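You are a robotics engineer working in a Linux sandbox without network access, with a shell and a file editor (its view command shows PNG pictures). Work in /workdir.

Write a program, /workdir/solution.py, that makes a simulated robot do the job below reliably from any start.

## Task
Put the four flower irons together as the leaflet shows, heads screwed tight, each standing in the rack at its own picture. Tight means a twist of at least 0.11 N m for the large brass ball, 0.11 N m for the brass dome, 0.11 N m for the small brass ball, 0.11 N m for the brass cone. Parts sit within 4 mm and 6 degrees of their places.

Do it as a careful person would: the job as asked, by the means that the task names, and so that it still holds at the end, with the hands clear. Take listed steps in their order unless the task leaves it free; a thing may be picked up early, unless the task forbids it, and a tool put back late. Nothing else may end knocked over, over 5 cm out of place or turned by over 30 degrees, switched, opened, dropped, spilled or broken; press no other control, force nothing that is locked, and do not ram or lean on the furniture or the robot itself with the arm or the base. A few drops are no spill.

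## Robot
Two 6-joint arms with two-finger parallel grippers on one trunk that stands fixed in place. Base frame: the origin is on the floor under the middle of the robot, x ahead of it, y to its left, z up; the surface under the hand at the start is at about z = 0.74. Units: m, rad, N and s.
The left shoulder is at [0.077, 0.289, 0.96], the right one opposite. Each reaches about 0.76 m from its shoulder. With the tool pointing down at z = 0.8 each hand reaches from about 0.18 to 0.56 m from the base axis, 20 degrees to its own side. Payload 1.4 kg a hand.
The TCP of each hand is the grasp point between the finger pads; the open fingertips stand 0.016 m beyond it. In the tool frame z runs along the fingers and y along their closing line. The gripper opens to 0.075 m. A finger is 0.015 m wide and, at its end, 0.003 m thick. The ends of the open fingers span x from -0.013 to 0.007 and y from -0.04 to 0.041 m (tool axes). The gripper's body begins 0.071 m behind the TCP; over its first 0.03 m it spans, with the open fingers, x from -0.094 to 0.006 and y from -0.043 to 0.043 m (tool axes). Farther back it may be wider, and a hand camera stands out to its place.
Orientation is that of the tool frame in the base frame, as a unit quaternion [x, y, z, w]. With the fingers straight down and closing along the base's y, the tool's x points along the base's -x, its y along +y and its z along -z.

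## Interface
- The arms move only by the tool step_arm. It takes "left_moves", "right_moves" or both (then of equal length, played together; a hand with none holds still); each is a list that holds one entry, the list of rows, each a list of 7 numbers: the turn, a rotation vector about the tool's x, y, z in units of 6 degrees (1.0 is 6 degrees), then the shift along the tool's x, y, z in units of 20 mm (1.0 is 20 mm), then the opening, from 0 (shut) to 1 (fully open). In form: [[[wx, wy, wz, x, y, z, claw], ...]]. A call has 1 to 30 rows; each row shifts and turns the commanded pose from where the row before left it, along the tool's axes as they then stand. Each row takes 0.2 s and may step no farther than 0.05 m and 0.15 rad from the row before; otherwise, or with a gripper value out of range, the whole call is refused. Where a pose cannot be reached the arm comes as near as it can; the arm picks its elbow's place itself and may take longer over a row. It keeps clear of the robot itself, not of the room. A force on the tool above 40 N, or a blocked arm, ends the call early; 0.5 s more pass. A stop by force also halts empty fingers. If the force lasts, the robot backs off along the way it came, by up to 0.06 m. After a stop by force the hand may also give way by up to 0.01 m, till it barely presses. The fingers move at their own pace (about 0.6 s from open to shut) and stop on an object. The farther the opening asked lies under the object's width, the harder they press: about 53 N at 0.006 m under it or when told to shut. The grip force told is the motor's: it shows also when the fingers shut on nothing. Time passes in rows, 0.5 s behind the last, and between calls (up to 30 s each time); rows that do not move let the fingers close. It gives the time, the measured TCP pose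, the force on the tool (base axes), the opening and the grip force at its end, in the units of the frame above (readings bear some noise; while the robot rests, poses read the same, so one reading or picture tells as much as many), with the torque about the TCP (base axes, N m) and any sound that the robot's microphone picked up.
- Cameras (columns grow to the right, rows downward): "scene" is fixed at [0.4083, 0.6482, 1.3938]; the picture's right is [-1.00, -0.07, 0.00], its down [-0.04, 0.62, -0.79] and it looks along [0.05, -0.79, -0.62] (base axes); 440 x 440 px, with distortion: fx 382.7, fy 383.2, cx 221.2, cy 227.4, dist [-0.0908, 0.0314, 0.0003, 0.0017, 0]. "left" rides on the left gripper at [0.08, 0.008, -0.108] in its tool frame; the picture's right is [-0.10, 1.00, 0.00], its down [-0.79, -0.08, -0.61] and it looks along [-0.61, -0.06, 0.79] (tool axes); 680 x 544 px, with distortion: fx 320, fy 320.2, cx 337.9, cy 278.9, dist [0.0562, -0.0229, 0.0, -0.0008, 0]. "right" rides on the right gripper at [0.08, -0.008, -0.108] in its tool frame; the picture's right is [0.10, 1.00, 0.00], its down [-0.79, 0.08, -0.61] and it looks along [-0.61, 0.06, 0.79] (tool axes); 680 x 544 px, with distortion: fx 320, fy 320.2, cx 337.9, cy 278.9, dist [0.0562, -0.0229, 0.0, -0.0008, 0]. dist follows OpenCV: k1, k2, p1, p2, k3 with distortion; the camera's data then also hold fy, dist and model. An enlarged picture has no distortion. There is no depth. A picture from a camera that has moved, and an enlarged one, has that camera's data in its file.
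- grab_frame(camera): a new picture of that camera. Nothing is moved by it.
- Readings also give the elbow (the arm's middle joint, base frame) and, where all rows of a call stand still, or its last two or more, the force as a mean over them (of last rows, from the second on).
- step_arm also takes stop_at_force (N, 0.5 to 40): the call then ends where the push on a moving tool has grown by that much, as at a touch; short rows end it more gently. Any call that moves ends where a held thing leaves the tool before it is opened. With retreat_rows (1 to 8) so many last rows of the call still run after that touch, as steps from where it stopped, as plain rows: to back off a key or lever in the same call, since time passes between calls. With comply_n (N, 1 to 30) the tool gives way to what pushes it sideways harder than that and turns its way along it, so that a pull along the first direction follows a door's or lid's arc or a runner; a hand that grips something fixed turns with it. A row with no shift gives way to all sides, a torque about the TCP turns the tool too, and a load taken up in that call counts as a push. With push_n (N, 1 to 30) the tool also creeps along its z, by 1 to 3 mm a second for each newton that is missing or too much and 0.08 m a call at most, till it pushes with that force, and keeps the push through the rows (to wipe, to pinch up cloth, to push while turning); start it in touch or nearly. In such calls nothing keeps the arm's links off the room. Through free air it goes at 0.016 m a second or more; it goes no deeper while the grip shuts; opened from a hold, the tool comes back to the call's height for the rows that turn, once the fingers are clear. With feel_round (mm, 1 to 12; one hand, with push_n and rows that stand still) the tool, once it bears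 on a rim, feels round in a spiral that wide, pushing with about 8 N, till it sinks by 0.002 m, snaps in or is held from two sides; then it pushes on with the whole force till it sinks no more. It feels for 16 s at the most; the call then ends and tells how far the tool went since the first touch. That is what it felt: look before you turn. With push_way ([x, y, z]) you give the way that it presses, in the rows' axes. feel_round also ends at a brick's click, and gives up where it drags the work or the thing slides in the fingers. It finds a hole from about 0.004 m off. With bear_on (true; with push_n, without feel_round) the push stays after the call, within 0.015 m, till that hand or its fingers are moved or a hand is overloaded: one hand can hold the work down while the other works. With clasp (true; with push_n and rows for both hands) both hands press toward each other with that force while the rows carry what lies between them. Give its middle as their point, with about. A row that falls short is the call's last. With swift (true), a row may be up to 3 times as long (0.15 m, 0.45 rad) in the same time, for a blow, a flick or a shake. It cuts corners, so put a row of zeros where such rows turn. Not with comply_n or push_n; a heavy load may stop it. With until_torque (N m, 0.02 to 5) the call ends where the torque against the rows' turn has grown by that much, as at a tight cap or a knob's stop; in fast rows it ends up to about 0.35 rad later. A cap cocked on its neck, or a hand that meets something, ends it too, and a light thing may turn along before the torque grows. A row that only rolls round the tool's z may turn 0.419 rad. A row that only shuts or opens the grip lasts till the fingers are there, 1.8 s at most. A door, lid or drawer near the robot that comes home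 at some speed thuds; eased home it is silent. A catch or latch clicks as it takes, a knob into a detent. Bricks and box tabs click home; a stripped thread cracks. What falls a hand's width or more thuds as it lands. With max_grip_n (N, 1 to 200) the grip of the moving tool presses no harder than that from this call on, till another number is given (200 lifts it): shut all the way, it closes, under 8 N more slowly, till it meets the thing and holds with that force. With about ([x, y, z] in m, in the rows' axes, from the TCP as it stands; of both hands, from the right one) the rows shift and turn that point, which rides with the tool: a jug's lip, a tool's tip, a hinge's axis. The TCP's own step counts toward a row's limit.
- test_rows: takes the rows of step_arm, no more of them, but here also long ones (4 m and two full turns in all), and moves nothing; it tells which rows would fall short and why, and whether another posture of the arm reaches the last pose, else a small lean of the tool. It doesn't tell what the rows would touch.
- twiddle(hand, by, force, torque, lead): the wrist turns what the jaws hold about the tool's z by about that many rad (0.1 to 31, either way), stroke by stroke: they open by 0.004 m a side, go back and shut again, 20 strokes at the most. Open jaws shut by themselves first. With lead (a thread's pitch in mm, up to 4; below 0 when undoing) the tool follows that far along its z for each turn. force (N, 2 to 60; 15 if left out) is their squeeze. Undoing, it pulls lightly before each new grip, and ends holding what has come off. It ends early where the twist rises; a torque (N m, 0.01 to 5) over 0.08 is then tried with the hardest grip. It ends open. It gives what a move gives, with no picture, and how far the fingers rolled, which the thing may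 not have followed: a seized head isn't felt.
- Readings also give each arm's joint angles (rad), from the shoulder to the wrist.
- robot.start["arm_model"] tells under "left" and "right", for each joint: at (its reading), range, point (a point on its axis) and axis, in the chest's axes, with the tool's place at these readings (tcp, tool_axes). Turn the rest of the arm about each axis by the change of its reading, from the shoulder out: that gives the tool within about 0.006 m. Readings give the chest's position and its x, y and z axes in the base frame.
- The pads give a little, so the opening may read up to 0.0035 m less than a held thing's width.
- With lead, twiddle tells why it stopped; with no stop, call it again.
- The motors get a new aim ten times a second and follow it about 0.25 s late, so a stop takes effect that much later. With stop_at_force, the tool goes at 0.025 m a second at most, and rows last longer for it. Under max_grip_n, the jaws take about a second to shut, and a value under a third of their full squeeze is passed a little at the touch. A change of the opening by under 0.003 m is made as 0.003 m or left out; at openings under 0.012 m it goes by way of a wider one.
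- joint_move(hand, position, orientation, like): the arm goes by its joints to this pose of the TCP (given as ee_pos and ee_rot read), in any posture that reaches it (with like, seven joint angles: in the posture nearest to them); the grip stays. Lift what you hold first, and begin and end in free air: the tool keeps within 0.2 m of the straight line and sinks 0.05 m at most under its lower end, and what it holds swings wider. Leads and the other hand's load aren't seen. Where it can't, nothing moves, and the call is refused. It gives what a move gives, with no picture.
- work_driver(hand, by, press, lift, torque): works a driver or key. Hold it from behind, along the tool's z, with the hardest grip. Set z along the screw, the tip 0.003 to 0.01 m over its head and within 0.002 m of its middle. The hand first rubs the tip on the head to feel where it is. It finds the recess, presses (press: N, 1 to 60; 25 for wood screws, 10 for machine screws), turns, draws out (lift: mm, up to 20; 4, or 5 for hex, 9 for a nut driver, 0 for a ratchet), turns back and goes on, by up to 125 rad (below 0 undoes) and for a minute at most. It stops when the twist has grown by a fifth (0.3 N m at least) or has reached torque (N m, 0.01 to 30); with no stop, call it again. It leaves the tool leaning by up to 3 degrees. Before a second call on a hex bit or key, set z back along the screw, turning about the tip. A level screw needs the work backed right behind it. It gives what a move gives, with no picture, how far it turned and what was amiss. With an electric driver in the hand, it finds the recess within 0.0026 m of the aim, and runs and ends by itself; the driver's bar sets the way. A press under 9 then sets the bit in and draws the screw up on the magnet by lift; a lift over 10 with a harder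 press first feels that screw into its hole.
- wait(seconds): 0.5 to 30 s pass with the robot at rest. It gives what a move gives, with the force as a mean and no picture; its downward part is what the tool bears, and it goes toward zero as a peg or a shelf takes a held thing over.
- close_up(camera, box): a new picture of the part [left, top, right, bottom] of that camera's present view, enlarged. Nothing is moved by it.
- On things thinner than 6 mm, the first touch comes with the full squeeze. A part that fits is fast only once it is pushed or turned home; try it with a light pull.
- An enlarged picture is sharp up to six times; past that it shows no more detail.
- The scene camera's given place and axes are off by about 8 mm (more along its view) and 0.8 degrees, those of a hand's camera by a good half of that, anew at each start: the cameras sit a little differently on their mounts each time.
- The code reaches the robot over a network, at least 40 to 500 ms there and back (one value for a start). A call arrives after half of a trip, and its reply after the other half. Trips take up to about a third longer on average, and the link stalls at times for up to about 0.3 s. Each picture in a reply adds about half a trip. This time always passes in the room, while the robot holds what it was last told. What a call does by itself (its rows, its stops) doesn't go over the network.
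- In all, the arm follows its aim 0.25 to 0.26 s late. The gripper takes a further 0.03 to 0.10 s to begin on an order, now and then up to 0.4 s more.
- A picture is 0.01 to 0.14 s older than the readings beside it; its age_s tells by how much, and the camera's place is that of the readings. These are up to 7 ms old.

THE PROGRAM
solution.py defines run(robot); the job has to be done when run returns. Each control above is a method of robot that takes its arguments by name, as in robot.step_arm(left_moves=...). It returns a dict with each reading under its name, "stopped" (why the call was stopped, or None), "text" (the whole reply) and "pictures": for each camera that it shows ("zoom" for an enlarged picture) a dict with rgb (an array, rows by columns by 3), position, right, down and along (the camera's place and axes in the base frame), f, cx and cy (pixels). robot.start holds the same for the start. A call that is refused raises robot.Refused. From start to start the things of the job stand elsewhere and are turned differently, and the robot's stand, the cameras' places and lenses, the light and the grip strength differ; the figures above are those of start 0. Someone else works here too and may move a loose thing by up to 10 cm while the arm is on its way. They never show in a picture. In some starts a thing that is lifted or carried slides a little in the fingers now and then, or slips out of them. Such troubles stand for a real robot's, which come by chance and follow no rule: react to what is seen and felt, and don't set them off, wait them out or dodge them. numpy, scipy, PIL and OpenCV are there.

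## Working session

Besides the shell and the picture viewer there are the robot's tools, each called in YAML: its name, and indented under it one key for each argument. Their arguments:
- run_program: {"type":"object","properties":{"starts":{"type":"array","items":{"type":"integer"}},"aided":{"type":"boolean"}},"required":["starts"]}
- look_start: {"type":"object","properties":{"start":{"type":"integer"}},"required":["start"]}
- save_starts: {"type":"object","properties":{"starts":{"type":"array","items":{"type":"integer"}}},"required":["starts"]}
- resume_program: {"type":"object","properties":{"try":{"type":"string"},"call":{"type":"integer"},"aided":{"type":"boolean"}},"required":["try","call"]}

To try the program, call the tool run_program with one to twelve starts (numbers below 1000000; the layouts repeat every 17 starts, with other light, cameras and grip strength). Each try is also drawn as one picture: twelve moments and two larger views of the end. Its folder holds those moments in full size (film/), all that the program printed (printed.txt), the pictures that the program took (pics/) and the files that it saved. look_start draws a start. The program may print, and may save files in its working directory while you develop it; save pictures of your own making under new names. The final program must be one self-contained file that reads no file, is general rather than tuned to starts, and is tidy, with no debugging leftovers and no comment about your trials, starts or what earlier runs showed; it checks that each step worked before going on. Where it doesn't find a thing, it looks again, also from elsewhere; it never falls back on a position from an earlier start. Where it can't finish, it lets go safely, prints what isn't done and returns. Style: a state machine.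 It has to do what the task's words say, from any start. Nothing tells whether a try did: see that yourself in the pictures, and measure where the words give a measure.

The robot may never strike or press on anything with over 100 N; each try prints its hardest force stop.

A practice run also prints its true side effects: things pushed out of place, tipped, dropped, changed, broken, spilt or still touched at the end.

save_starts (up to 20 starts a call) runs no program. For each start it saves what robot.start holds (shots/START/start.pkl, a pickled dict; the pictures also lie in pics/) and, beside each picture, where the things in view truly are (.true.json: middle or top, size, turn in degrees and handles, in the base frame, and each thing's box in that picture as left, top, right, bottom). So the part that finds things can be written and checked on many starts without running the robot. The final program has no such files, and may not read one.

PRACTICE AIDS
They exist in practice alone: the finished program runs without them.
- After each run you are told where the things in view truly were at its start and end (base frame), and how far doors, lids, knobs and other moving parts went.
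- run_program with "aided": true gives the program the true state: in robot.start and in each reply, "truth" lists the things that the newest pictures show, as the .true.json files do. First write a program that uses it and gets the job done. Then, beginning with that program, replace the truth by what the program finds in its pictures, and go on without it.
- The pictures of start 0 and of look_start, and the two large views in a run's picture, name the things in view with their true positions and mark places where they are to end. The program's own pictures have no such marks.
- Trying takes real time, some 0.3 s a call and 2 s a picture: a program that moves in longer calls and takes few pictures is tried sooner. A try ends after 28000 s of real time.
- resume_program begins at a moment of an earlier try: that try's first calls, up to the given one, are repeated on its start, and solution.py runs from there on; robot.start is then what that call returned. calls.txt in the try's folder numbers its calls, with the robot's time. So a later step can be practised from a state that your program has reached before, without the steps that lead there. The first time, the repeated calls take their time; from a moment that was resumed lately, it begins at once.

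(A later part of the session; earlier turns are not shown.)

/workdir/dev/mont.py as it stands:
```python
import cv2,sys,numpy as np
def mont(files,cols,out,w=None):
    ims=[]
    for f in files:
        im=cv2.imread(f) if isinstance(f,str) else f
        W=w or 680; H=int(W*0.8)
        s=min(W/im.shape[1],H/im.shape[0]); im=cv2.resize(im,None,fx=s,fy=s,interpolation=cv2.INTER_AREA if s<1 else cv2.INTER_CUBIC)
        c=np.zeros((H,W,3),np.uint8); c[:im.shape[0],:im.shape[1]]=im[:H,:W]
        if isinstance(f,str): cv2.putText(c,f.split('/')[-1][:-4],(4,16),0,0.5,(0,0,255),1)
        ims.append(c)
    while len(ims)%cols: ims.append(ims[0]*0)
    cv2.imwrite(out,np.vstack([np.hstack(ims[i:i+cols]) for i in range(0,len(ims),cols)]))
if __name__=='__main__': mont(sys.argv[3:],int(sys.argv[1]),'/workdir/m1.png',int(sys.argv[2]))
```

View /workdir/runs/026_start0/f0070.jpg

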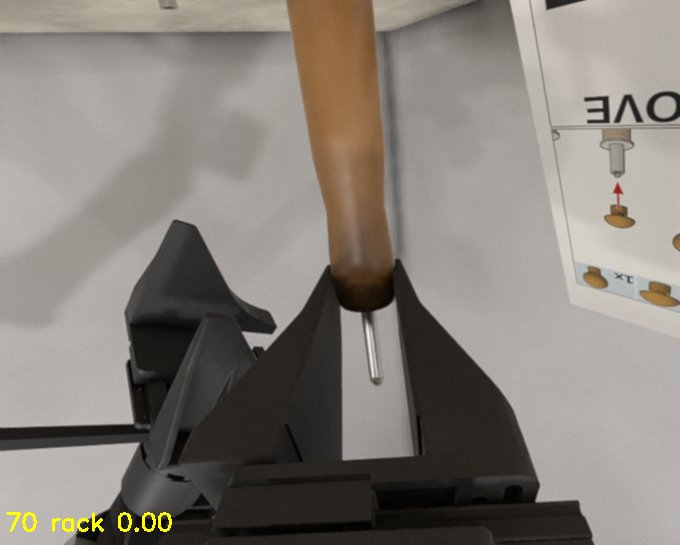

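```bash
cd /workdir; awk '/STATE choose/{f=1} f' runs/026_start3/log.txt | grep -v "in hand" | cut -c1-200 | head -120
```

```text
  87  183.8 STATE choose | set up | real 118
  87  183.8   plan handle for the brass cone left cost 1.5 handle mid [372.1 278.4 759. ] tilt 90 head 14 tool [367.  277.1 768.7] tilt 24 az -166 place None
  87  183.8 STATE pick | handle for the brass cone | real 120
  87  183.8  > approach
  89  188.8    sweep l 1 to [374.8 280.4 802.2] miss [ 2.3 -0.8 -0.1 -0.2  0.2 -0.1]
  89  188.8  > find_again
  90  188.8     fit#47 l handle sup 0.87 seen 0.94 [ 0.8 -1.6  2.1  0.3 -1.3 -0.3]
  90  188.8     fit#48 l handle sup 0.87 seen 0.94 [-0.9  1.1  5.7  0.3 -1.1 -1.7]
  90  188.8  > grasp
  91  192.4     glide l want [ -7.   -5.  -33.1   0.2  -1.2  -0.4] miss [ 1.1 -1.4  1.6  0.1 -0.2 -0.1] F [ 6.4  0.3 -1.9]
  92  193.7     nudge l want [ 1.1 -1.4  1.6  0.1 -0.2 -0.1] got [ 0.2 -1.7  0.6 -0.  -0.1 -0.1] F [-1.1  1.4 -0.5]
  93  194.9     nudge l want [ 0.9  0.2  1.   0.1 -0.1  0. ] got [ 1.   0.3  1.   0.2 -0.1  0. ] F [-0.9  0.  -1. ]
  93  194.9    settle l [ 1.1 -1.4  1.6  0.1 -0.2 -0.1] -> [-0.1 -0.  -0.  -0.1 -0.1 -0. ] F [-0.9  0.  -1. ] T [-0.01 -0.05  0.  ] w 37.0
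  94  197.0    shut l 40 got 34.2 F [ 0.5 -0.2  0.1] T [-0.07  0.03 -0.04] w 21.6
  94  197.0  > lift
  95  199.5     glide l want [ 0.  0. 22.  0.  0.  0.] miss [ 1.6  0.2  2.5  0.  -0.2  0. ] F [ 5.4  0.4 -4.5]
  95  199.5    settle l [ 1.6  0.2  2.5  0.  -0.2  0. ] -> [ 1.6  0.2  2.5  0.  -0.2  0. ] F [ 5.4  0.4 -4.5] T [ 0.   -0.09 -0.02] w 21.6
  96  199.5     fit#49 l handle sup 0.89 seen 0.61 [-0.9  1.4  1.9  0.3 -1.4  0.8]
  96  199.5 STATE place | handle for the brass cone | real 131
  96  199.5   leaving left cost 0.2 handle mid [370.8 277.8 781.1] tilt 88 head 15 tool [ 558.5 -117.1  817.5] tilt 65 az -42 place None
  96  199.5  > mount
  97  208.2    sweep l 4 to [ 559.6 -112.3  873.8] miss [-1.1 -4.7  1.2  0.3 -0.1 -0.3]
  98  208.2     fit#50 l handle sup 0.74 seen 0.57 [-2.5 -0.6  0.5 -0.5 -1.1  0. ]
  98  208.2     fit#51 l handle sup 0.67 seen 0.65 [ 1.6 -4.5 -0.1  3.2  2.7 -0. ]
  98  208.2  > watch
  99  212.6    sweep r 1 to [ 584.4 -219.9  844.7] miss [ 2.   3.4  1.3  0.3 -0.3  0. ]
  99  212.6  > lead_in
 100  212.6     fit#52 l handle sup 0.79 seen 0.60 [-0.1 -0.6 -0.3  0.7 -0.   0. ]
 100  212.6     fit#53 l handle sup 0.80 seen 0.60 [-0.  -0.7 -0.3  0.8  0.   0. ]
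 100  212.6     fit#54 l rack sup 1.00 seen 0.23 [-0.5 -0.4  1.1 -0.   0.1  0.1]
 101  212.6     fit#55 r handle sup 0.81 seen 0.35 [ 2.3  1.1 -4.   2.   3.3  0. ]
 101  212.6     fit#56 r rack sup 0.94 seen 0.22 [-1.7  1.3 -0.7  0.6  0.1  0.3]
 101  212.6   MEASURE [-1.5  5.1 20.6] tilt [-2.  -1.3] true mid-axis [0.7 2.7] z 878.0 tilt 3 base tilt 0
 102  216.4     nudge l want [ -0.   -2.8 -11.4  -2.   -1.3  -0. ] got [-0.3 -5.2 -8.1 -2.1 -1.4 -0.1] F [ 1.1 -0.4 -0.1]
 103  216.4     fit#57 l handle sup 0.72 seen 0.62 [ 2.1 -1.7 -0.5  1.   1.3 -0. ]
 103  216.4     fit#58 l handle sup 0.71 seen 0.67 [ 3.4 -2.9 -0.6  2.   2.5 -0. ]
 103  216.4     fit#59 l rack sup 0.91 seen 0.23 [-0.4 -0.   0.8 -0.1  0.1  0.2]
 104  216.4     fit#60 r handle sup 0.82 seen 0.45 [ 0.3  2.3 -3.6  1.1  2.1 -0. ]
 104  216.4     fit#61 r rack sup 0.92 seen 0.20 [-1.5  1.4 -1.4  0.3  0.2  0.3]
 104  216.4   MEASURE [-0.3 -3.1 12.7] tilt [-0.  -0.3] true mid-axis [-0.3 -3.3] z 870.0 tilt 0 base tilt 0
 105  219.9     nudge l want [ 0.3  3.1 -6.7  0.   0.   0. ] got [-1.2  0.4 -6.3  0.1 -0.1 -0.2] F [0.9 0.4 0.8]
 106  219.9     fit#62 l handle sup 0.69 seen 0.63 [ 1.9 -1.5  0.   1.4  1.5  0. ]
 106  219.9     fit#63 l handle sup 0.69 seen 0.64 [ 2.4 -2.  -0.   1.9  2.   0. ]
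 106  219.9     fit#64 l rack sup 0.81 seen 0.28 [-0.7 -0.3  1.  -0.  -0.   0.4]
 107  219.9     fit#65 r handle sup 0.78 seen 0.42 [-1.8  3.9 -3.2 -0.5  0.5  0. ]
 107  219.9     fit#66 r rack sup 0.89 seen 0.20 [-1.   1.7 -1.8  0.6  0.2  0.5]
 107  219.9   MEASURE [-1.3 -2.   6.4] tilt [-0.2 -0.4] true mid-axis [-1.3 -2.3] z 864.0 tilt 0 base tilt 0
 108  222.7     nudge l want [ 1.3  2.  -2.   0.   0.   0. ] got [-0.   2.4 -2.6  0.1  0.1  0.2] F [ 0.  -1.  -0.6]
 109  222.7     fit#67 l handle sup 0.67 seen 0.67 [-0.7  0.3 -0.1 -0.2 -0.1  0. ]
 109  222.7     fit#68 l handle sup 0.64 seen 0.66 [-0.8  0.3 -0.1 -0.2 -0.2 -0. ]
 109  222.7     fit#69 l rack sup 0.89 seen 0.27 [-1.2 -0.   1.2  0.1  0.1  0.4]
 110  222.7     fit#70 r handle sup 0.71 seen 0.38 [-1.   3.4 -3.  -0.5  1.1  0. ]
 110  222.7     fit#71 r rack sup 0.97 seen 0.19 [-1.   1.4 -1.6  0.5  0.3  0.4]
 110  222.7   MEASURE [-1.7  0.4  3.6] tilt [-0.2 -0.7] true mid-axis [-1.3 -0.3] z 861.0 tilt 1 base tilt 0
 111  225.5     nudge l want [ 1.7 -0.4  0.4  0.   0.   0. ] got [ 1.2  0.7 -0.5 -0.   0.   0.1] F [-2.6  1.9  1.3]
 112  225.5     fit#72 l handle sup 0.73 seen 0.65 [ 0.9 -0.6  0.2  0.6  0.6 -0. ]
 112  225.5     fit#73 l handle sup 0.75 seen 0.66 [ 1.  -0.7  0.1  0.7  0.7 -0. ]
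 112  225.5     fit#74 l rack sup 0.88 seen 0.27 [-1.   0.   1.1  0.1  0.1  0.4]
 113  225.5     fit#75 r handle sup 0.75 seen 0.39 [-2.1  3.9 -3.  -0.8  0.   0. ]
 113  225.5     fit#76 r rack sup 0.92 seen 0.19 [-1.3  1.2 -1.4  0.3  0.2  0.3]
 113  225.5   MEASURE [-0.3  0.9  3.4] tilt [-0.4 -0.7] true mid-axis [-0.3  0.7] z 861.0 tilt 0 base tilt 0
 114  229.2     nudge l want [  0.3  -0.9 -12.4   0.    0.    0. ] got [  1.4  -0.6 -13.4   0.3   0.4   0. ] F [-1.4  0.9  0.1]
 115  229.2     fit#77 l handle sup 0.57 seen 0.54 [ 0.4 -0.3 -0.2  1.3  1.2 -0. ]
 115  229.2     fit#78 l handle sup 0.59 seen 0.50 [ 0.1 -0.   4.3  0.5  0.4 -0. ]
 115  229.2     fit#79 l rack sup 0.87 seen 0.28 [-1.4  0.9  1.4  0.1  0.1  0.7]
 116  229.2     fit#80 r handle sup 0.61 seen 0.37 [-2.9  3.5 -2.1 -2.  -1.2  0. ]
 116  229.2     fit#81 r rack sup 0.90 seen 0.17 [-0.2  1.5 -1.1  1.  -0.1  0.3]
 116  229.2   MEASURE [  0.1   0.6 -10.1] tilt [-0.9 -1. ] true mid-axis [ 0.7 -0.3] z 847.0 tilt 1 base tilt 0
 117  233.6     nudge l want [  0.    0.  -25.4   0.    0.    0. ] got [ -0.4  -0.6 -26.2  -0.1  -0.2  -0.1] F [-6.5  5.9  4. ]
 117  233.6  > release
 120  238.5     glide l want [-19.8  17.7  22.8   0.    0.    0. ] miss [ 1.1 -0.4  3.9 -0.2 -0.1  0. ] F [ 2.1 -1.4 -0.7]
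 121  238.5     fit#82 r handle sup 0.52 seen 0.59 [-1.2  0.3  0.7 -0.3  0.6  0. ]
 121  238.5     fit#83 r rack sup 0.94 seen 0.17 [-0.1  1.7 -2.6  0.5  0.6  0.6]
 121  238.5   MEASURE [ -3.   -1.7 -31.2] tilt [ 0.3 -0.6] true mid-axis [-0.3 -0.3] z 822.0 tilt 0 base tilt 0
 121  238.5 TROUBLE the handle is not in its seat [('place', 155), ('mount', 106)]
 121  238.5 STATE recover | handle for the brass cone | real 176
 121  238.5  > withdraw
 122  240.4  > withdraw
 123  241.5 STATE inspect | handle for the brass cone | real 177
 123  241.5  > check_rack
 124  246.4    sweep l 2 to [290.  360.3 988.9] miss [-0.  -0.4  1.1  0.1  0.3 -0.1]
 125  250.5    sweep r 2 to [497.6 -17.1 905.9] miss [ 0.4  1.1 -0.5 -0.3 -0.2  0.1]
 126  250.5     fit#84 r rack sup 0.96 seen 0.76 [-1.   1.1 -1.1 -0.1  0.  -0. ]
 126  250.5  > check_seat
 126  250.5  > check_seat
 126  250.5  > check_seat
 126  250.5  > check_seat
 127  250.5     fit#85 r handle sup 0.60 seen 0.74 [-1.1  0.7  2.   0.4  0.2  0. ]
 127  250.5  > check_seat
 127  250.5  > check_seat
 127  250.5 STATE choose | handle for the brass cone | real 184
 128  255.7    sweep r 1 to [ 290.3 -358.   989.6] miss [-0.4 -1.9  0.4 -0.3  0.  -0.2]
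 128  255.7   plan handle for the small brass ball left cost 1.7 handle mid [385.3 225.  758.6] tilt 90 head 14 tool [379.6 223.6 768.5] tilt 20 az -166 place None
 128  255.7 STATE pick | handle for the small brass ball | real 187
 128  255.7  > approach
 130  260.5    sweep l 1 to [385.3 227.2 802.4] miss [ 2.7 -1.5  0.1 -0.2  0.3  0.1]
 130  260.5  > find_again
 131  260.5     fit#86 l handle sup 0.85 seen 0.95 [ 0.4 -1.7  2.5  0.4 -1.8 -0.2]
 131  260.5     fit#87 l handle sup 0.85 seen 0.95 [-1.1  0.7  5.7  0.4 -1.6 -1.6]
 131  260.5  > grasp
 132  264.1     glide l want [ -5.4  -5.4 -32.7   0.2  -1.5  -0. ] miss [-0.7 -0.8  1.8  0.1 -0.2  0. ] F [ 4.6 -0.4 -0.7]
 133  265.4     nudge l want [-0.7 -0.8  1.8  0.1 -0.2  0. ] got [-2.9 -0.2 -0.6  0.1  0.2  0. ] F [ 0.1  0.7 -1.2]
 134  266.7     nudge l want [ 2.2 -0.6  2.4  0.  -0.4 -0. ] got [ 2.4 -1.2  3.5  0.  -0.5  0.2] F [ 3.1 -0.3 -2. ]
 135  268.0     nudge l want [-0.2  0.6 -1.1 -0.   0.2 -0.2] got [-0.1  0.2  0.1 -0.1  0.1 -0.3] F [-0.2  0.1  0.3]
 136  269.1     nudge l want [-0.1  0.4 -1.2  0.1  0.1  0.1] got [ 1.2 -0.3 -0.7 -0.  -0.1 -0. ] F [-5.2  1.   1.3]
 136  269.1    settle l [-0.7 -0.8  1.8  0.1 -0.2  0. ] -> [-1.3  0.6 -0.5  0.1  0.2  0.1] F [-5.2  1.   1.3] T [ 0.01 -0.02  0.01] w 36.5
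 137  271.2    shut l 40 got 34.4 F [-0.7  0.7  0.5] T [0.   0.   0.01] w 21.6
 137  271.2  > lift
 138  273.9     glide l want [ 0.  0. 22.  0.  0.  0.] miss [-0.3 -0.3  2.9  0.  -0.2  0. ] F [ 1.7 -0.5 -1.1]
 138  273.9    settle l [-0.3 -0.3  2.9  0.  -0.2  0. ] -> [-0.3 -0.3  2.9  0.  -0.2  0. ] F [ 1.7 -0.5 -1.1] T [ 0.   -0.07 -0.01] w 21.6
 139  273.9     fit#88 l handle sup 0.90 seen 0.61 [-1.1  0.5  1.1  0.1 -0.6  0.2]
 139  273.9 STATE place | handle for the small brass ball | real 200
 139  273.9   leaving left cost 0.3 handle mid [385.7 223.8 780.1] tilt 88 head 14 tool [553.7 -45.8 818.2] tilt 70 az -42 place None
 139  273.9  > mount
 140  281.5    sweep l 3 to [557.  -42.6 879.1] miss [-3.3 -3.2 -3.4  0.5  0.1 -0.8]
 141  281.5     fit#89 l handle sup 0.77 seen 0.65 [-1.7 -0.5  0.3 -1.1 -1.2  0. ]
 141  281.5     fit#90 l handle sup 0.77 seen 0.65 [-1.7 -0.5  0.3 -1.2 -1.3  0. ]
 141  281.5  > watch
 142  287.0    sweep r 1 to [ 424.3 -102.1  857.9] miss [-1.6  1.3 -2.  -0.2 -0.1  0.3]
 142  287.0  > lead_in
```

```bash
cd /workdir/runs/026_start3; python3 ../../dev/mont.py 3 640 f0053.jpg f0055.jpg f0077.jpg f0080.jpg f0082.jpg f0085.jpg; awk '/STATE choose/{f=1} f' log.txt | grep -v "in hand" | cut -c1-200 | sed -n '121,400p' | grep -n -B6 TROUBLE
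```

```text
5- 144  287.0     fit#95 r rack sup 0.95 seen 0.60 [-0.6  2.   0.   0.1 -0.   0.2]
6- 144  287.0   MEASURE [ 1.2  3.4 24.6] tilt [-1.2 -1.5] true mid-axis [2.6 1.9] z 882.0 tilt 2 base tilt 0
7- 145  290.6     nudge l want [ -2.9  -2.  -11.3  -1.2  -1.5  -0. ] got [ -2.7  -3.5 -11.7  -1.   -1.5  -0.3] F [-1.1  1.2 -1.3]
8- 146  290.6     fit#96 l handle sup 0.78 seen 0.55 [ 0.1  0.5 -0.5 -0.4 -0.3 -0. ]
9- 146  290.6     fit#97 l handle sup 0.79 seen 0.56 [ 0.1  0.5 -0.5 -0.3 -0.2 -0. ]
10- 146  290.6     fit#98 l rack sup 0.47 seen 0.33 [-0.3 -0.2  0.5  0.   0.1  0.2]
11: 146  290.6 TROUBLE the left camera does not see the handle at its seat [('place', 155), ('mount', 97), ('lead_in', 73), ('measure', 302)]
--
65- 168  326.9     nudge l want [  0.    0.  -27.9   0.    0.    0. ] got [  0.5  -0.1 -27.1  -0.2  -0.1   0. ] F [-1.1  0.2  4.3]
66- 168  326.9  > release
67- 171  331.4     glide l want [-21.   18.5  20.9   0.    0.    0. ] miss [ 0.2 -0.6  3.8 -0.1 -0.3  0. ] F [ 4.4 -2.9 -4.7]
68- 172  331.4     fit#123 r handle sup 0.54 seen 0.73 [ 0.4  0.9 -0.5  1.2 -1.1  0. ]
69- 172  331.4     fit#124 r rack sup 0.98 seen 0.15 [-1.1 -1.  -0.7 -0.5 -0.2 -0.4]
70- 172  331.4   MEASURE [  3.1   3.2 -35.6] tilt [-1.2  1.1] true mid-axis [-0.4 -0.1] z 822.0 tilt 0 base tilt 0
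71: 172  331.4 TROUBLE the handle is not in its seat [('place', 155), ('mount', 106)]
--
136- 202  384.2     fit#145 r rack sup 0.80 seen 0.17 [-1.1 -1.5  1.  -0.3  0.1  0. ]
137- 202  384.2   MEASURE [-0.1 -0.5  5.8] tilt [ 0.4 -1.8] true mid-axis [ 2.4 -0.9] z 863.0 tilt 2 base tilt 0
138- 203  388.1     nudge l want [  0.1   0.5 -14.8   0.    0.    0. ] got [ -0.3   0.1 -15.1  -0.   -0.1  -0. ] F [-2.   2.1  2.9]
139- 204  388.1     fit#146 l handle sup 0.75 seen 0.47 [ 3.   0.5  2.4 -0.   0.7 -0. ]
140- 204  388.1     fit#147 l handle sup 0.76 seen 0.44 [ 5.1 -0.2  4.1  0.9  3.4 -0. ]
141- 204  388.1     fit#148 l rack sup 0.48 seen 0.37 [ 0.7  1.2  0.4 -0.   0.1  0.1]
142: 204  388.1 TROUBLE the left camera does not see the handle at its seat [('place', 155), ('mount', 97), ('lead_in', 73), ('measure', 302)]
```

View /workdir/m1.png

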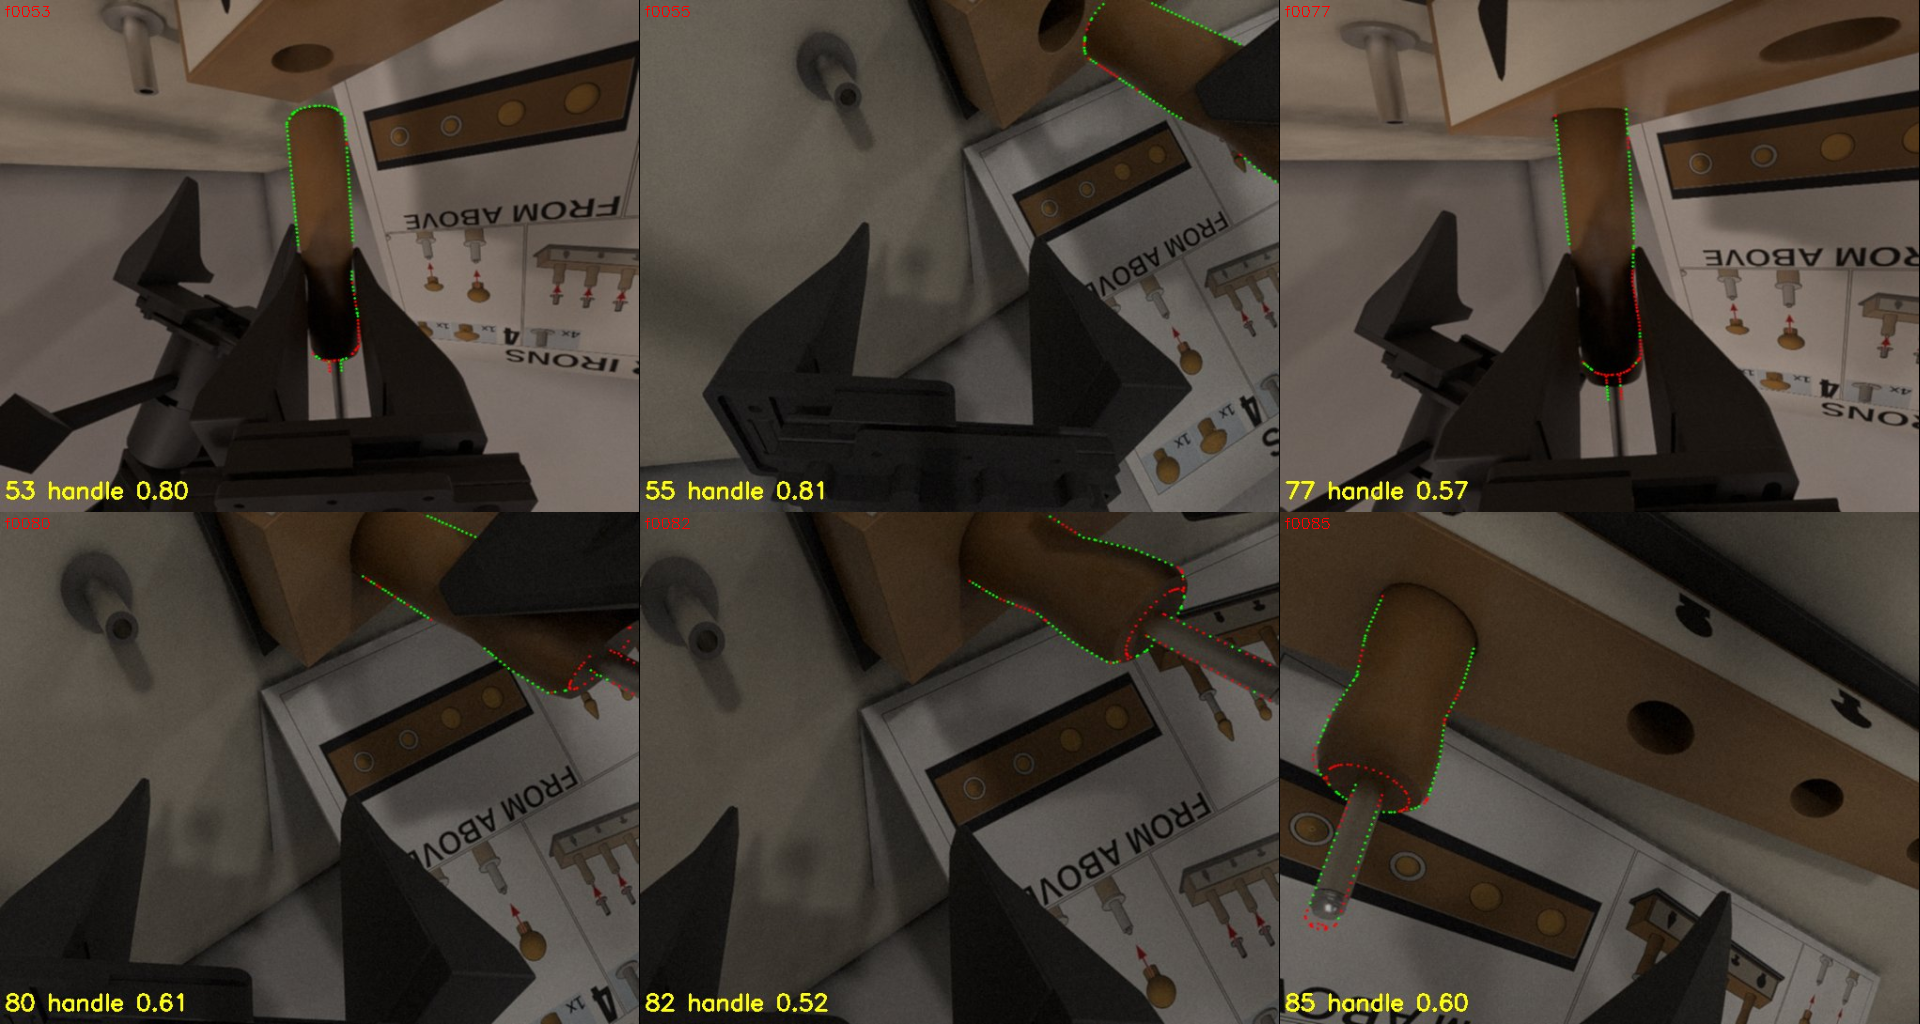

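```bash
cd /workdir; cat src/b_vision.py
```

```text
# ---------------------------------------------------------------- pictures

BINS = 16
EDGE = 4.2


def log_colours(rgb, blur):
    """Log brightness, red against blue, and green against both."""
    r, g, b = cv2.split(np.log(cv2.GaussianBlur(rgb.astype(np.float32), (0, 0), blur) + 4))
    return cv2.merge([(r + g + b) / 3, r - b, g - (r + b) / 2])


def disc(size):
    return cv2.getStructuringElement(cv2.MORPH_ELLIPSE, (size, size))


def sample(image, uv):
    """An image's values at an array of pixel places."""
    places = np.float32(uv).reshape(-1, 2)
    padded = np.r_[places, np.zeros((512 - len(places) % 512, 2), np.float32)].reshape(-1, 512, 2)
    values = cv2.remap(image, padded, None, cv2.INTER_LINEAR, borderMode=cv2.BORDER_REPLICATE)
    return values.reshape(-1, *image.shape[2:])[:len(places)].reshape(np.shape(uv)[:-1] + image.shape[2:])


class Picture:
    """An undistorted picture with its camera, colours taken against the table's tint."""

    def __init__(self, data, tint):
        rgb = np.ascontiguousarray(data["rgb"])
        self.f, self.centre = float(data["f"]), np.array([data["cx"], data["cy"]], float)
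        self.hidden = np.zeros(rgb.shape[:2], np.uint8)
        if "dist" in data:
            lens = np.array([[self.f, 0, data["cx"]], [0, data["fy"], data["cy"]], [0, 0, 1]])
            ideal = np.array([[self.f, 0, data["cx"]], [0, self.f, data["cy"]], [0, 0, 1]])
            maps = cv2.initUndistortRectifyMap(lens, np.array(data["dist"], float), None, ideal,
                                               rgb.shape[1::-1], cv2.CV_32FC1)
            rgb = cv2.remap(rgb, *maps, cv2.INTER_LINEAR, borderMode=cv2.BORDER_REPLICATE)
            self.hidden = cv2.dilate(cv2.remap(self.hidden, *maps, cv2.INTER_NEAREST, borderValue=1), np.ones((5, 5)))
        axes = np.array([data["right"], data["down"], data["along"]], float).T
        self.told = Pose(Rotation.from_matrix(axes).as_matrix(), data["position"])
        self.pose = self.told
        self.rgb = rgb
        self.size = np.array(rgb.shape[1::-1])
        self.colours = log_colours(rgb, 0.9) - np.float32([0, *tint])
        balance = np.exp([-tint[0] / 2, -tint[1], tint[0] / 2])[:, None]
        mix = np.float32(balance * [[1, 1, -0.5], [1, 0, 1], [1, -1, -0.5]])
        signal = cv2.GaussianBlur(rgb.astype(np.float32), (0, 0), 0.9) @ mix
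        grain = 2.1 * np.percentile(np.abs(signal[::3, 2::3] - signal[::3, :-2:3]) / 2, 35, axis=(0, 1))
        self.signal = signal / np.maximum(grain, [0.5, 0.2, 0.15]).astype(np.float32)
        self._stuff, self._fields, self._edges = {}, {}, None

    def project(self, points):
        local = self.pose.local(points)
        return local[..., :2] / np.maximum(local[..., 2:], 1e-3) * self.f + self.centre

    def rays(self, uv):
        xy = (np.asarray(uv, float) - self.centre) / self.f
        return unit(np.concatenate([xy, np.ones_like(xy[..., :1])], -1) @ self.pose.R.T)

    def on_level(self, uv, z):
        ray = self.rays(uv)
        return self.pose.p + ray * (z - self.pose.p[2]) / np.minimum(ray[..., 2:], -1e-3)

    def shows(self, points, margin=3):
        """Which points lie in the picture and are not behind the hand."""
        uv = self.project(points)
        inside = np.all((uv > margin) & (uv < self.size - 1 - margin), -1)
        col, row = np.moveaxis(np.clip(uv, 0, self.size - 1).astype(int), -1, 0)
        return inside & (self.pose.local(points)[..., 2] > 0.02) & (self.hidden[row, col] == 0)

    def stuff(self, name):
        """How well each pixel's colour fits a material, from 0 to 1."""
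        if name not in self._stuff:
            _, warm, green = cv2.split(cv2.GaussianBlur(self.colours, (0, 0), 1.2))
            yellow = green - 0.05 * warm

            def above(value, low, high):
                return np.clip((value - low) / (high - low), 0, 1)

            not_leaf = above(-green + 0.3 * warm, -0.12, -0.04)
            self._stuff[name] = {
                "wood": lambda: above(warm, 0.15, 0.32) * above(-yellow, -0.10, -0.06) * above(yellow, -0.12, -0.06),
                "brass": lambda: above(warm, 0.25, 0.45) * above(yellow, 0.04, 0.075) * not_leaf,
                "warm": lambda: above(warm, 0.15, 0.32) * above(yellow, -0.12, -0.06) * not_leaf,
                "grey": lambda: above(-warm, -0.40, -0.22),
                "any": lambda: np.ones_like(warm),
            }[name]().astype(np.float32)
        return self._stuff[name]

    def bare(self):
        """Which pixels show bare table: wide, smooth patches of its colour."""
        _, warm, green = cv2.split(cv2.GaussianBlur(self.colours, (0, 0), 1.5))
        smooth = ((np.abs(warm) < 0.2) & (np.abs(green) < 0.07) & (self.hidden == 0)).astype(np.uint8)
        col, row = self.edges()[0].T
        marks = np.zeros_like(smooth)
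        marks[row, col] = 1
        smooth[cv2.dilate(marks, np.ones((5, 5))) > 0] = 0
        _, labels = cv2.connectedComponents(cv2.morphologyEx(smooth, cv2.MORPH_OPEN, disc(7)), connectivity=4)
        area = np.bincount(labels.ravel()) + 1
        tone, light = (np.bincount(labels.ravel(), part.ravel()) / area for part in (warm, self.colours[..., 0]))
        plain = (area > 1500) & (np.abs(tone) < 0.1) & (light > np.median(self.colours[self.hidden == 0, 0]) - 0.5)
        return (plain[labels] & (labels > 0)).astype(np.float32)

    def bounds(self, material, uv, normal):
        """Which of these edge points could bound the material, their normals pointing out of it."""
        inner = sample(self.stuff(material), uv - 3 * normal)
        outer = sample(self.stuff(material), uv + 3 * normal) if material == "brass" else 0
        return inner - outer > 0.35

    def edges(self):
        """Edge pixels and their normals."""
        if self._edges is None:
            gx, gy = (cv2.Sobel(self.signal, -1, *order, scale=0.125) for order in ((1, 0), (0, 1)))
            xx, yy, xy = ((a * b) @ np.ones(3, np.float32) for a, b in ((gx, gx), (gy, gy), (gx, gy)))
            strength = np.sqrt((xx + yy + np.hypot(xx - yy, 2 * xy)) / 2)
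            rows, cols = np.nonzero((strength > EDGE) & (self.hidden == 0))
            turn = np.arctan2(2 * xy[rows, cols], (xx - yy)[rows, cols]) / 2
            uv, normal = np.c_[cols, rows], np.c_[np.cos(turn), np.sin(turn)]
            here = strength[rows, cols]
            ridge = (here >= sample(strength, uv + normal)) & (here >= sample(strength, uv - normal))
            self._edges = uv[ridge], normal[ridge]
        return self._edges

    def field(self, material):
        """For each direction of the outward normal, the distance to a material's nearest edge."""
        if material not in self._fields:
            uv, normal = self.edges()
            uv, normal = np.r_[uv, uv], np.r_[normal, -normal]
            keep = self.bounds(material, uv, normal)
            uv, turn = uv[keep], np.arctan2(normal[keep, 1], normal[keep, 0])
            layers = []
            for k in range(BINS):
                free = np.ones(self.hidden.shape, np.uint8)
                col, row = uv[np.abs(wrap(turn - 2 * np.pi * k / BINS)) < 20 * DEG].T
                free[row, col] = 0
                layers.append(np.minimum(cv2.distanceTransform(free, cv2.DIST_L2, 3), 250).astype(np.uint8))
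            self._fields[material] = np.array(layers)
        return self._fields[material]


# ---------------------------------------------------------------- shapes

class Outline:
    """Edge points of a shape as a camera sees them, each with a normal across its sight line."""

    def __init__(self, points, normals, material, contrast=0, weight=1.0):
        count = len(points)
        self.points, self.normals = np.reshape(points, (count, 3)), np.reshape(normals, (count, 3))
        self.material = np.broadcast_to(material, count)
        self.contrast = np.broadcast_to(contrast, count)
        self.weight = np.broadcast_to(weight, count)

    def parts(self):
        return self.points, self.normals, self.material, self.contrast, self.weight

    def __len__(self):
        return len(self.points)

    def __getitem__(self, pick):
        return Outline(*(part[pick] for part in self.parts()))

    def __add__(self, other):
        return Outline(*(np.concatenate(pair) for pair in zip(self.parts(), other.parts())))

    def placed(self, pose):
        return Outline(pose.at(self.points), self.normals @ pose.R.T, *self.parts()[2:])


def crease(points, tangents, outward, eye, *looks):
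    """The outline of a sharp edge, its normals turned to the outward side."""
    normals = unit(np.cross(points - eye, tangents))
    flip = np.where((normals * outward).sum(-1, keepdims=True) < 0, -1, 1)
    return Outline(points, normals * flip, *looks)


def circle(centre, radius, eye, step, side, *looks):
    turn = np.linspace(0, 2 * np.pi, max(12, int(2 * np.pi * radius / step)), endpoint=False)
    radial = np.c_[np.cos(turn), np.sin(turn), 0 * turn]
    return crease(centre + radius * radial, np.cross(UP, radial), side * radial, eye, *looks)


def segment(a, b, outward, eye, step, *looks):
    a, b = np.asarray(a, float), np.asarray(b, float)
    share = np.linspace(0, 1, max(2, int(norm(b - a) / step)) + 2)[1:-1, None]
    return crease(a + share * (b - a), unit(b - a), np.asarray(outward, float), eye, *looks)


def arc(centre, width, height, start, end):
    """Profile points (radius, height) on an ellipse, by angle from its lowest point."""
    turn = np.linspace(start, end, 25) * DEG
    return list(zip(width * np.sin(turn), centre - height * np.cos(turn)))


class Turned:
    """A round part, given by its profile (radius, height; mm) and the rims that show as edges."""

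    def __init__(self, name, profile, rims, material, bore=None):
        self.name = name
        self.profile = np.array(profile, float) * MM
        self.rims = np.array(rims, float) * MM
        self.material, self.bore = material, bore
        self.length, self.radius = self.profile[:, 1].max(), self.profile[:, 0].max()
        self.middle = UP * self.length / 2
        run = np.r_[0, np.cumsum(np.linalg.norm(np.diff(self.profile, axis=0), axis=1))]
        stations = np.arange(0.1 * MM, run[-1], 0.25 * MM)
        self.r, self.s = (np.interp(stations, run, column) for column in self.profile.T)
        slope = unit(np.diff(self.profile, axis=0))[np.searchsorted(run, stations) - 1]
        self.nr, self.ns = slope[:, 1], -slope[:, 0]

    def radius_at(self, s):
        return np.interp(s, self.profile[:, 1], self.profile[:, 0], left=-1, right=-1)

    def material_at(self, s):
        return np.full(len(s), self.material)

    def lowest(self, tilt):
        """How far the part's lowest point lies over its foot at this tilt."""
        return float((self.profile @ [-np.sin(tilt), np.cos(tilt)]).min())

    def resting(self, place, tilt, bearing):
        """The part's pose when it rests, so tilted and turned, with its middle over a place."""
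        R = spin(2, bearing) @ spin(1, tilt)
        return Pose(R, place - flat(R @ self.middle) - UP * self.lowest(tilt))

    def surface(self, spacing):
        rings, stride = [], int(spacing / (0.25 * MM))
        for radius, height in np.r_[np.c_[self.r, self.s][::stride], self.rims]:
            turn = np.linspace(0, 2 * np.pi, 2 + int(2 * np.pi * radius / spacing), endpoint=False)
            rings.append(np.c_[radius * np.cos(turn), radius * np.sin(turn), height + 0 * turn])
        return np.concatenate(rings)

    @cached_property
    def skin(self):
        return self.surface(3 * MM)

    def covers(self, points, eye, start=0.8 * MM):
        """Which points (in the part's frame) the part hides from the eye."""
        way = unit(eye - points)
        level = np.maximum((way[:, :2] ** 2).sum(1), 1e-9)
        nearest = -(points[:, :2] * way[:, :2]).sum(1) / level
        half = np.sqrt(np.maximum(nearest ** 2 - ((points[:, :2] ** 2).sum(1) - self.radius ** 2) / level, 0))
        ends = np.sort((np.array([[0], [self.length]]) - points[:, 2]) / (way[:, 2] + 1e-9), axis=0)
        enter = np.maximum(np.maximum(nearest - half, ends[0]), start)
        leave = np.minimum(np.minimum(nearest + half, ends[1]), np.linalg.norm(eye - points, axis=1))
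        reach = enter[:, None] + np.linspace(0.01, 0.99, 32) * (leave - enter)[:, None]
        probes = points[:, None] + way[:, None] * reach[..., None]
        depth = self.radius_at(probes[..., 2]) - np.hypot(probes[..., 0], probes[..., 1])
        return (leave > enter) & (depth > 0.1 * MM).any(1)

    def outline(self, eye, step):
        out, bearing = max(np.hypot(eye[0], eye[1]), 1e-6), heading(eye)
        lean = self.nr * self.r - self.ns * (eye[2] - self.s)
        ring = np.linspace(0, np.pi, 60)
        facing = self.nr[:, None] * out * np.cos(ring) - lean[:, None]
        convex = self.nr[:-1] * self.ns[1:] >= self.ns[:-1] * self.nr[1:]
        rows, cols = np.nonzero((facing[1:] * facing[:-1] < 0) & convex[:, None])
        grazed = np.flatnonzero(np.abs(lean) < np.abs(self.nr) * out)
        turn = np.r_[np.arccos(lean[grazed] / (self.nr[grazed] * out)), ring[cols]]
        before, after = np.abs(facing[rows, cols]), np.abs(facing[rows + 1, cols])
        nr, ns = (np.tile(np.r_[n[grazed], n[rows] * after + n[rows + 1] * before], 2) for n in (self.nr, self.ns))
        rows = np.tile(np.r_[grazed, rows], 2)
        turn = bearing + np.r_[turn, -turn]
        radial = np.c_[np.cos(turn), np.sin(turn), 0 * turn]
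        points = radial * self.r[rows, None] + UP * self.s[rows, None]
        normals = unit(radial * nr[:, None] + UP * ns[:, None])
        sight = unit(points - eye)
        normals = unit(normals - sight * (normals * sight).sum(1, keepdims=True))
        edge = Outline(points, normals, "")
        for radius, height in self.rims:
            edge += circle(UP * height, radius, eye, step / 2, 1, "")
        sight = unit(self.middle - eye)
        across = unit(np.cross(sight, UP + 1e-3 * EX))
        cells = np.floor((edge.points - eye) @ np.c_[across, np.cross(sight, across)] / step)
        edge = edge[np.unique(np.c_[cells, np.round(edge.normals)] @ [1e6, 1e2, 9, 3, 1], return_index=True)[1]]
        edge = edge[~self.covers(edge.points, eye)]
        if self.bore and (eye[2] - self.bore[1] * MM) * (self.bore[1] * MM - self.middle[2]) > 0:
            edge += circle(UP * self.bore[1] * MM, self.bore[0] * MM, eye, step, -1, "")
        inner = self.covers(edge.points + 0.7 * MM * edge.normals, eye, -1)
        material = self.material_at(edge.points[:, 2])
        return Outline(edge.points, edge.normals, np.where(inner & (material == "brass"), "warm", material), 0,
                       np.where(inner & (material != "grey"), 0.3, 1.0))


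class Rack:
    """The rack: x along its row of holes, the pictures on its -y side, z up from the table."""

    HALF, TOP, FLOOR = np.array([0.1448, 0.02985]), 0.048, 0.0125
    PLATE_HALF, PLATE_FOOT, PLATE_TOP = np.array([0.1495, 0.0446]), 0.0021, 0.0074
    HOLES_X, HOLE_RADIUS = (-0.105, -0.035, 0.035, 0.105), 0.01174
    name, material, middle, radius = "rack", "wood", UP * 0.03, 0.15

    @cached_property
    def skin(self):
        faces = []
        for half, top in ((self.HALF, self.TOP), (self.PLATE_HALF, self.PLATE_TOP)):
            low, high = np.r_[-half, 0], np.r_[half, top]
            grid = np.stack(np.meshgrid(*(np.linspace(a, b, 2 + int((b - a) / 0.004)) for a, b in zip(low, high))), -1)
            faces.append(grid[np.isclose(np.abs(grid), high).any(-1)])
        return np.concatenate(faces)

    def covers(self, points, eye, start=1.5 * MM):
        way = unit(eye - points)
        way[np.abs(way) < 1e-9] = 1e-9
        low = (np.r_[-self.HALF, self.PLATE_TOP] + 0.3 * MM - points) / way
        high = (np.r_[self.HALF, self.TOP] - 0.3 * MM - points) / way
        enter, leave = np.minimum(low, high).max(1), np.maximum(low, high).min(1)
        return (leave > enter) & (leave > start)

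    def outline(self, eye, step):
        edge = Outline(np.zeros((0, 3)), np.zeros((0, 3)), "wood")
        for x in self.HOLES_X:
            edge += circle(np.array([x, 0, self.TOP]), self.HOLE_RADIUS, eye, step * 0.6, -1, "wood", -1)
        for out in (EX, EY, -EX, -EY):
            side = np.cross(UP, out)
            for half, top, foot, looks in ((self.HALF, self.TOP, self.PLATE_TOP, ("wood", 0)),
                                           (self.PLATE_HALF, self.PLATE_TOP, self.PLATE_FOOT, ("grey", 1))):
                a, b = (out - side) * np.r_[half, 0], (out + side) * np.r_[half, 0]
                if (eye - a) @ out < 0:
                    edge += segment(a + UP * top, b + UP * top, out, eye, step, *looks)
                elif out @ EX or top < self.TOP:
                    edge += segment(a + UP * foot, b + UP * foot, out - UP, eye, step, *looks)
                if top == self.TOP and ((eye - b) @ out < 0) != ((eye - b) @ side < 0):
                    edge += segment(b + UP * foot, b + UP * top, out + side, eye, step, *looks)
        return edge[~self.covers(edge.points, eye)]


class Fingers:
    """Both fingers at an opening, in the tool's frame, as the hand's own camera sees them."""

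    EDGE = MM * np.array([(7, 21.7, -48), (7, 16.6, -35), (7, 8.3, -15), (7, 5.2, 0), (7, 3, 14.5), (7, 0.5, 16),
                          (-4.3, 0, 16), (-28.6, 1.6, -5), (-47.4, 3.2, -25), (-60, 3.9, -29.5)])
    middle, radius = np.zeros(3), 0.06

    def __init__(self, width):
        self.edges = [(self.EDGE + EY * width / 2) * [1, side, 1] for side in (1, -1)]

    def outline(self, eye, step):
        edge = Outline(np.zeros((0, 3)), np.zeros((0, 3)), "grey")
        for side, points in zip((1, -1), self.edges):
                edge += segment(a, b, side * np.cross(a - eye, b - a), eye, step, "grey", 1)
        return edge

    def shadow(self, picture, tool):
        """The pixels of a picture that the fingers and their rail hide."""
        rail = MM * np.array([(7, -70, -53), (7, 70, -53), (7, 70, -110), (7, -70, -110)])
        mask = np.zeros(picture.hidden.shape, np.uint8)
        for corners in [rail] + [np.r_[edge, edge[:1] * [1, 1, 1.3] - 0.05 * EX, edge[:1] * [1, 1.1, 1.2]]
                                 for edge in self.edges]:
            polygon = [np.rint(picture.project(tool.at(corners))).astype(np.int32)]
            cv2.fillPoly(mask, polygon, 1)
            cv2.polylines(mask, polygon, True, 1, int(4 + 0.006 * picture.f))
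        return mask


# ---------------------------------------------------------------- fitting shapes to pictures

class Sight:
    """A shape's outline in one picture, and how it moves there when the shape's pose changes."""

    def __init__(self, picture, shape, pose, pivot, in_front, spacing=5):
        eye = picture.pose.p
        step = max(spacing * norm(pose.at(shape.middle) - eye) / picture.f, shape.radius / 60)
        edge = shape.outline(pose.local(eye), step).placed(pose)
        self.whole = max(edge.weight.sum(), 1)
        edge = edge[picture.shows(edge.points)]
        for other, place in in_front:
            for rim in (-1.0 * MM, 1.0 * MM):
                edge = edge[~other.covers(place.local(edge.points + rim * edge.normals), place.local(eye))]
        self.picture, self.edge = picture, edge
        local = picture.pose.local(edge.points)
        self.uv = picture.project(edge.points)
        self.normal = unit((edge.normals @ picture.pose.R)[:, :2])
        lens = np.zeros((len(edge), 2, 3))
        lens[:, 0, 0] = lens[:, 1, 1] = 1
        lens[:, :, 2] = -local[:, :2] / local[:, 2:]
        lens = (lens * picture.f / local[:, 2, None, None]) @ picture.pose.R.T
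        self.flow = np.concatenate([lens, np.cross((edge.points - pivot)[:, None], lens)], 2)
        self.slope = np.einsum("na,nak->nk", self.normal, self.flow)

    def match(self, twists, blur):
        """How well the outline meets the picture's edges after each twist."""
        uv = self.uv + np.einsum("nak,mk->mna", self.flow, twists, optimize=True)
        col, row = np.moveaxis(np.clip(uv + 0.5, 0, self.picture.size - 1).astype(int), -1, 0)
        layer = np.rint(np.arctan2(self.normal[:, 1], self.normal[:, 0]) * BINS / 2 / np.pi).astype(int) % BINS
        worth = np.exp(-0.5 * (np.arange(256) / blur) ** 2)
        total = np.zeros(len(twists))
        for material in set(self.edge.material):
            pick = self.edge.material == material
            gaps = self.picture.field(material)[layer[pick], row[:, pick], col[:, pick]]
            total += worth[gaps] @ self.edge.weight[pick]
        return total

    def offsets(self, reach):
        """How far along its normal each point's edge lies (pixels), and whether one was found."""
        picture, count = self.picture, len(self.uv)
        span = np.arange(-reach - 1.5, reach + 1.6, 0.5)
        line = self.uv[:, None] + span[:, None] * self.normal[:, None]
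        tangent = self.normal[:, None, ::-1] * [1, -1]
        signal = sum(sample(picture.signal, line + k * tangent) for k in (-1.5, 0, 1.5)) / 3
        change = (signal[:, 4:] - signal[:, :-4]) / 2
        strength = np.linalg.norm(change, axis=2)
        left, here, right = strength[:, :-2], strength[:, 1:-1], strength[:, 2:]
        place = span[3:-3] + 0.25 * (left - right) / np.minimum(left - 2 * here + right, -1e-9)
        good = (here >= left) & (here > right) & (here > 0.7 * EDGE)
        good &= self.edge.contrast[:, None] * change[:, 1:-1, 0] >= 0
        for material in set(self.edge.material):
            pick = self.edge.material == material
            good[pick] &= picture.bounds(material, line[pick, 3:-3], self.normal[pick, None])
        merit = good * np.sqrt(here) * np.exp(-0.5 * (span[3:-3] / (0.6 * reach)) ** 2)
        best = merit.argmax(1)
        return np.clip(place[np.arange(count), best], -reach, reach), good.any(1)


class Fit:
    """Where a shape was found, how surely, and how much of its outline bears that out."""

    def __init__(self, pose, information, covariance, support=0.0, seen=0.0, size=0.0):
        self.pose, self.information, self.covariance = pose, information, covariance
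        self.support, self.seen, self.merit = support, seen, size * (support - 0.4)


def search(sights, covariance, tries=1500):
    """The twist, within the given uncertainty, that best lays the outlines on the edges."""
    random = np.random.default_rng(0)
    values, vectors = np.linalg.eigh(covariance)
    root = vectors * np.sqrt(np.maximum(values, 0))
    flow = np.concatenate([sight.flow for sight in sights]) @ root
    gains, modes = np.linalg.eigh(np.einsum("nak,nal->kl", flow, flow) / len(flow))
    root, gains = root @ modes, np.sqrt(np.maximum(gains, 1e-12))
    total = sum(sight.edge.weight.sum() for sight in sights)
    blur = np.clip(gains.max() / 4, 1.5, 8)
    guesses = np.r_[np.zeros((1, 6)), 1.3 * random.normal(size=(tries, 6))]
    while True:
        merit = sum(sight.match(guesses @ root.T, blur) for sight in sights) / total
        merit -= 0.004 * (guesses ** 2).sum(1)
        best = guesses[np.argsort(-merit)[:24]]
        if blur <= 1.0:
            return root @ best[0]
        jitter = np.minimum(0.8 * blur / gains, 0.6) * random.normal(size=(600, 6))
        guesses = np.r_[best, np.tile(best, (25, 1)) + jitter * random.uniform(0.2, 1, (600, 1))]
        blur *= 0.75


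def fit(shape, guess, covariance, pictures, in_front=(), tries=1500):
    """Fit a shape to pictures, starting from a guess whose covariance is about the shape's middle."""
    centre = Pose(p=shape.middle)
    prior = pose = guess @ centre
    stiffness = np.linalg.inv(covariance + 1e-12 * np.eye(6))

    def look(spacing):
        sights = [Sight(picture, shape, pose @ centre.inv(), pose.p, in_front, spacing) for picture in pictures]
        return [sight for sight in sights if len(sight.edge) >= 8]

    if tries and look(8):
        pose = pose.nudged(search(look(8), covariance, tries))
    result = Fit(guess, np.zeros((6, 6)), covariance)
    for reach in (6, 5, 4, 3, 3):
        sights = look(4)
        if not sights:
            break
        gap, found = (np.concatenate(part) for part in zip(*(sight.offsets(reach) for sight in sights)))
        slope = np.concatenate([sight.slope for sight in sights])
        weight = np.concatenate([sight.edge.weight for sight in sights])
        twist = np.zeros(6)
        for _ in range(4):
            miss = gap - slope @ twist
            trust = found * weight / (1 + (miss / (0.3 * reach)) ** 2) * min(1, 40 / len(gap))
            information = (slope.T * trust) @ slope / 0.6 ** 2
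            pull = (slope.T * trust) @ gap / 0.6 ** 2 - stiffness @ pose.minus(prior)
            twist = np.linalg.solve(information + stiffness, pull)
        pose = pose.nudged(twist)
        support = weight @ (found & (np.abs(gap - slope @ twist) < 1.5)) / weight.sum()
        result = Fit(pose @ centre.inv(), information, np.linalg.inv(information + stiffness), support,
                     weight.sum() / sum(sight.whole for sight in sights), weight.sum())
    return result


class Silhouettes:
    """A round part's outlines from all sides, for trying many poses at once."""

    STEP, POINTS = 6 * DEG, 56

    def __init__(self, shape):
        self.shape, points, normals, own = shape, [], [], []
        for angle in np.arange(0.01, np.pi + self.STEP, self.STEP):
            edge = shape.outline(shape.middle + 0.3 * spin(1, min(angle, np.pi - 0.01)) @ UP, 1 * MM)
            run = np.cumsum(edge.weight)
            edge = edge[np.searchsorted(run, np.linspace(0, 0.999 * run[-1], self.POINTS))]
            points.append(edge.points - shape.middle)
            normals.append(edge.normals)
            own.append(edge.material == shape.material)
        self.points, self.normals, self.own = np.float32(points), np.float32(normals), np.array(own)

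    def score(self, picture, middles, axes, blur):
        """The share of the outline that meets edges, with the part's middle and axis placed so."""
        middles, axes = picture.pose.local(middles), axes @ picture.pose.R
        cosine = -(unit(middles) * axes).sum(-1)
        side = np.rint(np.arccos(np.clip(cosine, -1, 1)) / self.STEP).astype(int)
        toward = unit(-unit(middles) - cosine[:, None] * axes + 1e-9)
        frame = np.float32(np.stack([toward, np.cross(axes, toward), axes], 1))
        local, normal = self.points[side] @ frame + np.float32(middles[:, None]), self.normals[side] @ frame
        uv = local[..., :2] / local[..., 2:] * picture.f + picture.centre
        col, row = np.moveaxis(np.clip(uv + 0.5, 0, picture.size - 1).astype(int), -1, 0)
        layer = np.rint(np.arctan2(normal[..., 1], normal[..., 0]) * BINS / 2 / np.pi).astype(int) % BINS
        gaps = np.where(self.own[side], picture.field(self.shape.material)[layer, row, col],
                        picture.field("any")[layer, row, col])
        return np.exp(-0.5 * (np.arange(256) / blur) ** 2)[gaps].mean(1)

    def scan(self, picture, tilt, allowed, count):
        """The likeliest poses of the part at rest with its middle on allowed pixels, as (score, pose)."""
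        shape, found = self.shape, []
        places = picture.on_level(np.argwhere(allowed)[:, ::-1], TABLE_Z)
        scale = picture.f / np.median(np.linalg.norm(places - picture.pose.p, axis=1))
        stride = max(2, round(scale * (0.02 * shape.length + 0.8 * MM)))
        rise = 4 * MM + shape.middle[2] * np.cos(tilt) - shape.lowest(tilt)
        middles = picture.on_level(np.argwhere(allowed[::stride, ::stride])[:, ::-1] * stride, TABLE_Z + rise)
        bearings = np.linspace(0, 2 * np.pi, 1 + int(np.sin(tilt) * (14 + 400 * shape.length)), endpoint=False)
        axes = spin(2, bearings) @ spin(1, tilt) @ UP
        scores = np.array([np.concatenate([self.score(picture, part, axis + 0 * part, 0.8 + 0.5 * stride)
                                           for part in np.array_split(middles, 1 + len(middles) // 4000)])
                           for axis in axes])
        for _ in range(count if len(middles) else 0):
            turn, spot = np.unravel_index(scores.argmax(), scores.shape)
            found.append((scores[turn, spot], along(middles[spot] - axes[turn] * shape.middle[2], axes[turn])))
            scores[np.ix_(axes @ axes[turn] > 0.7, np.linalg.norm(middles - middles[spot], axis=1) < 0.015)] = 0
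        return found
```

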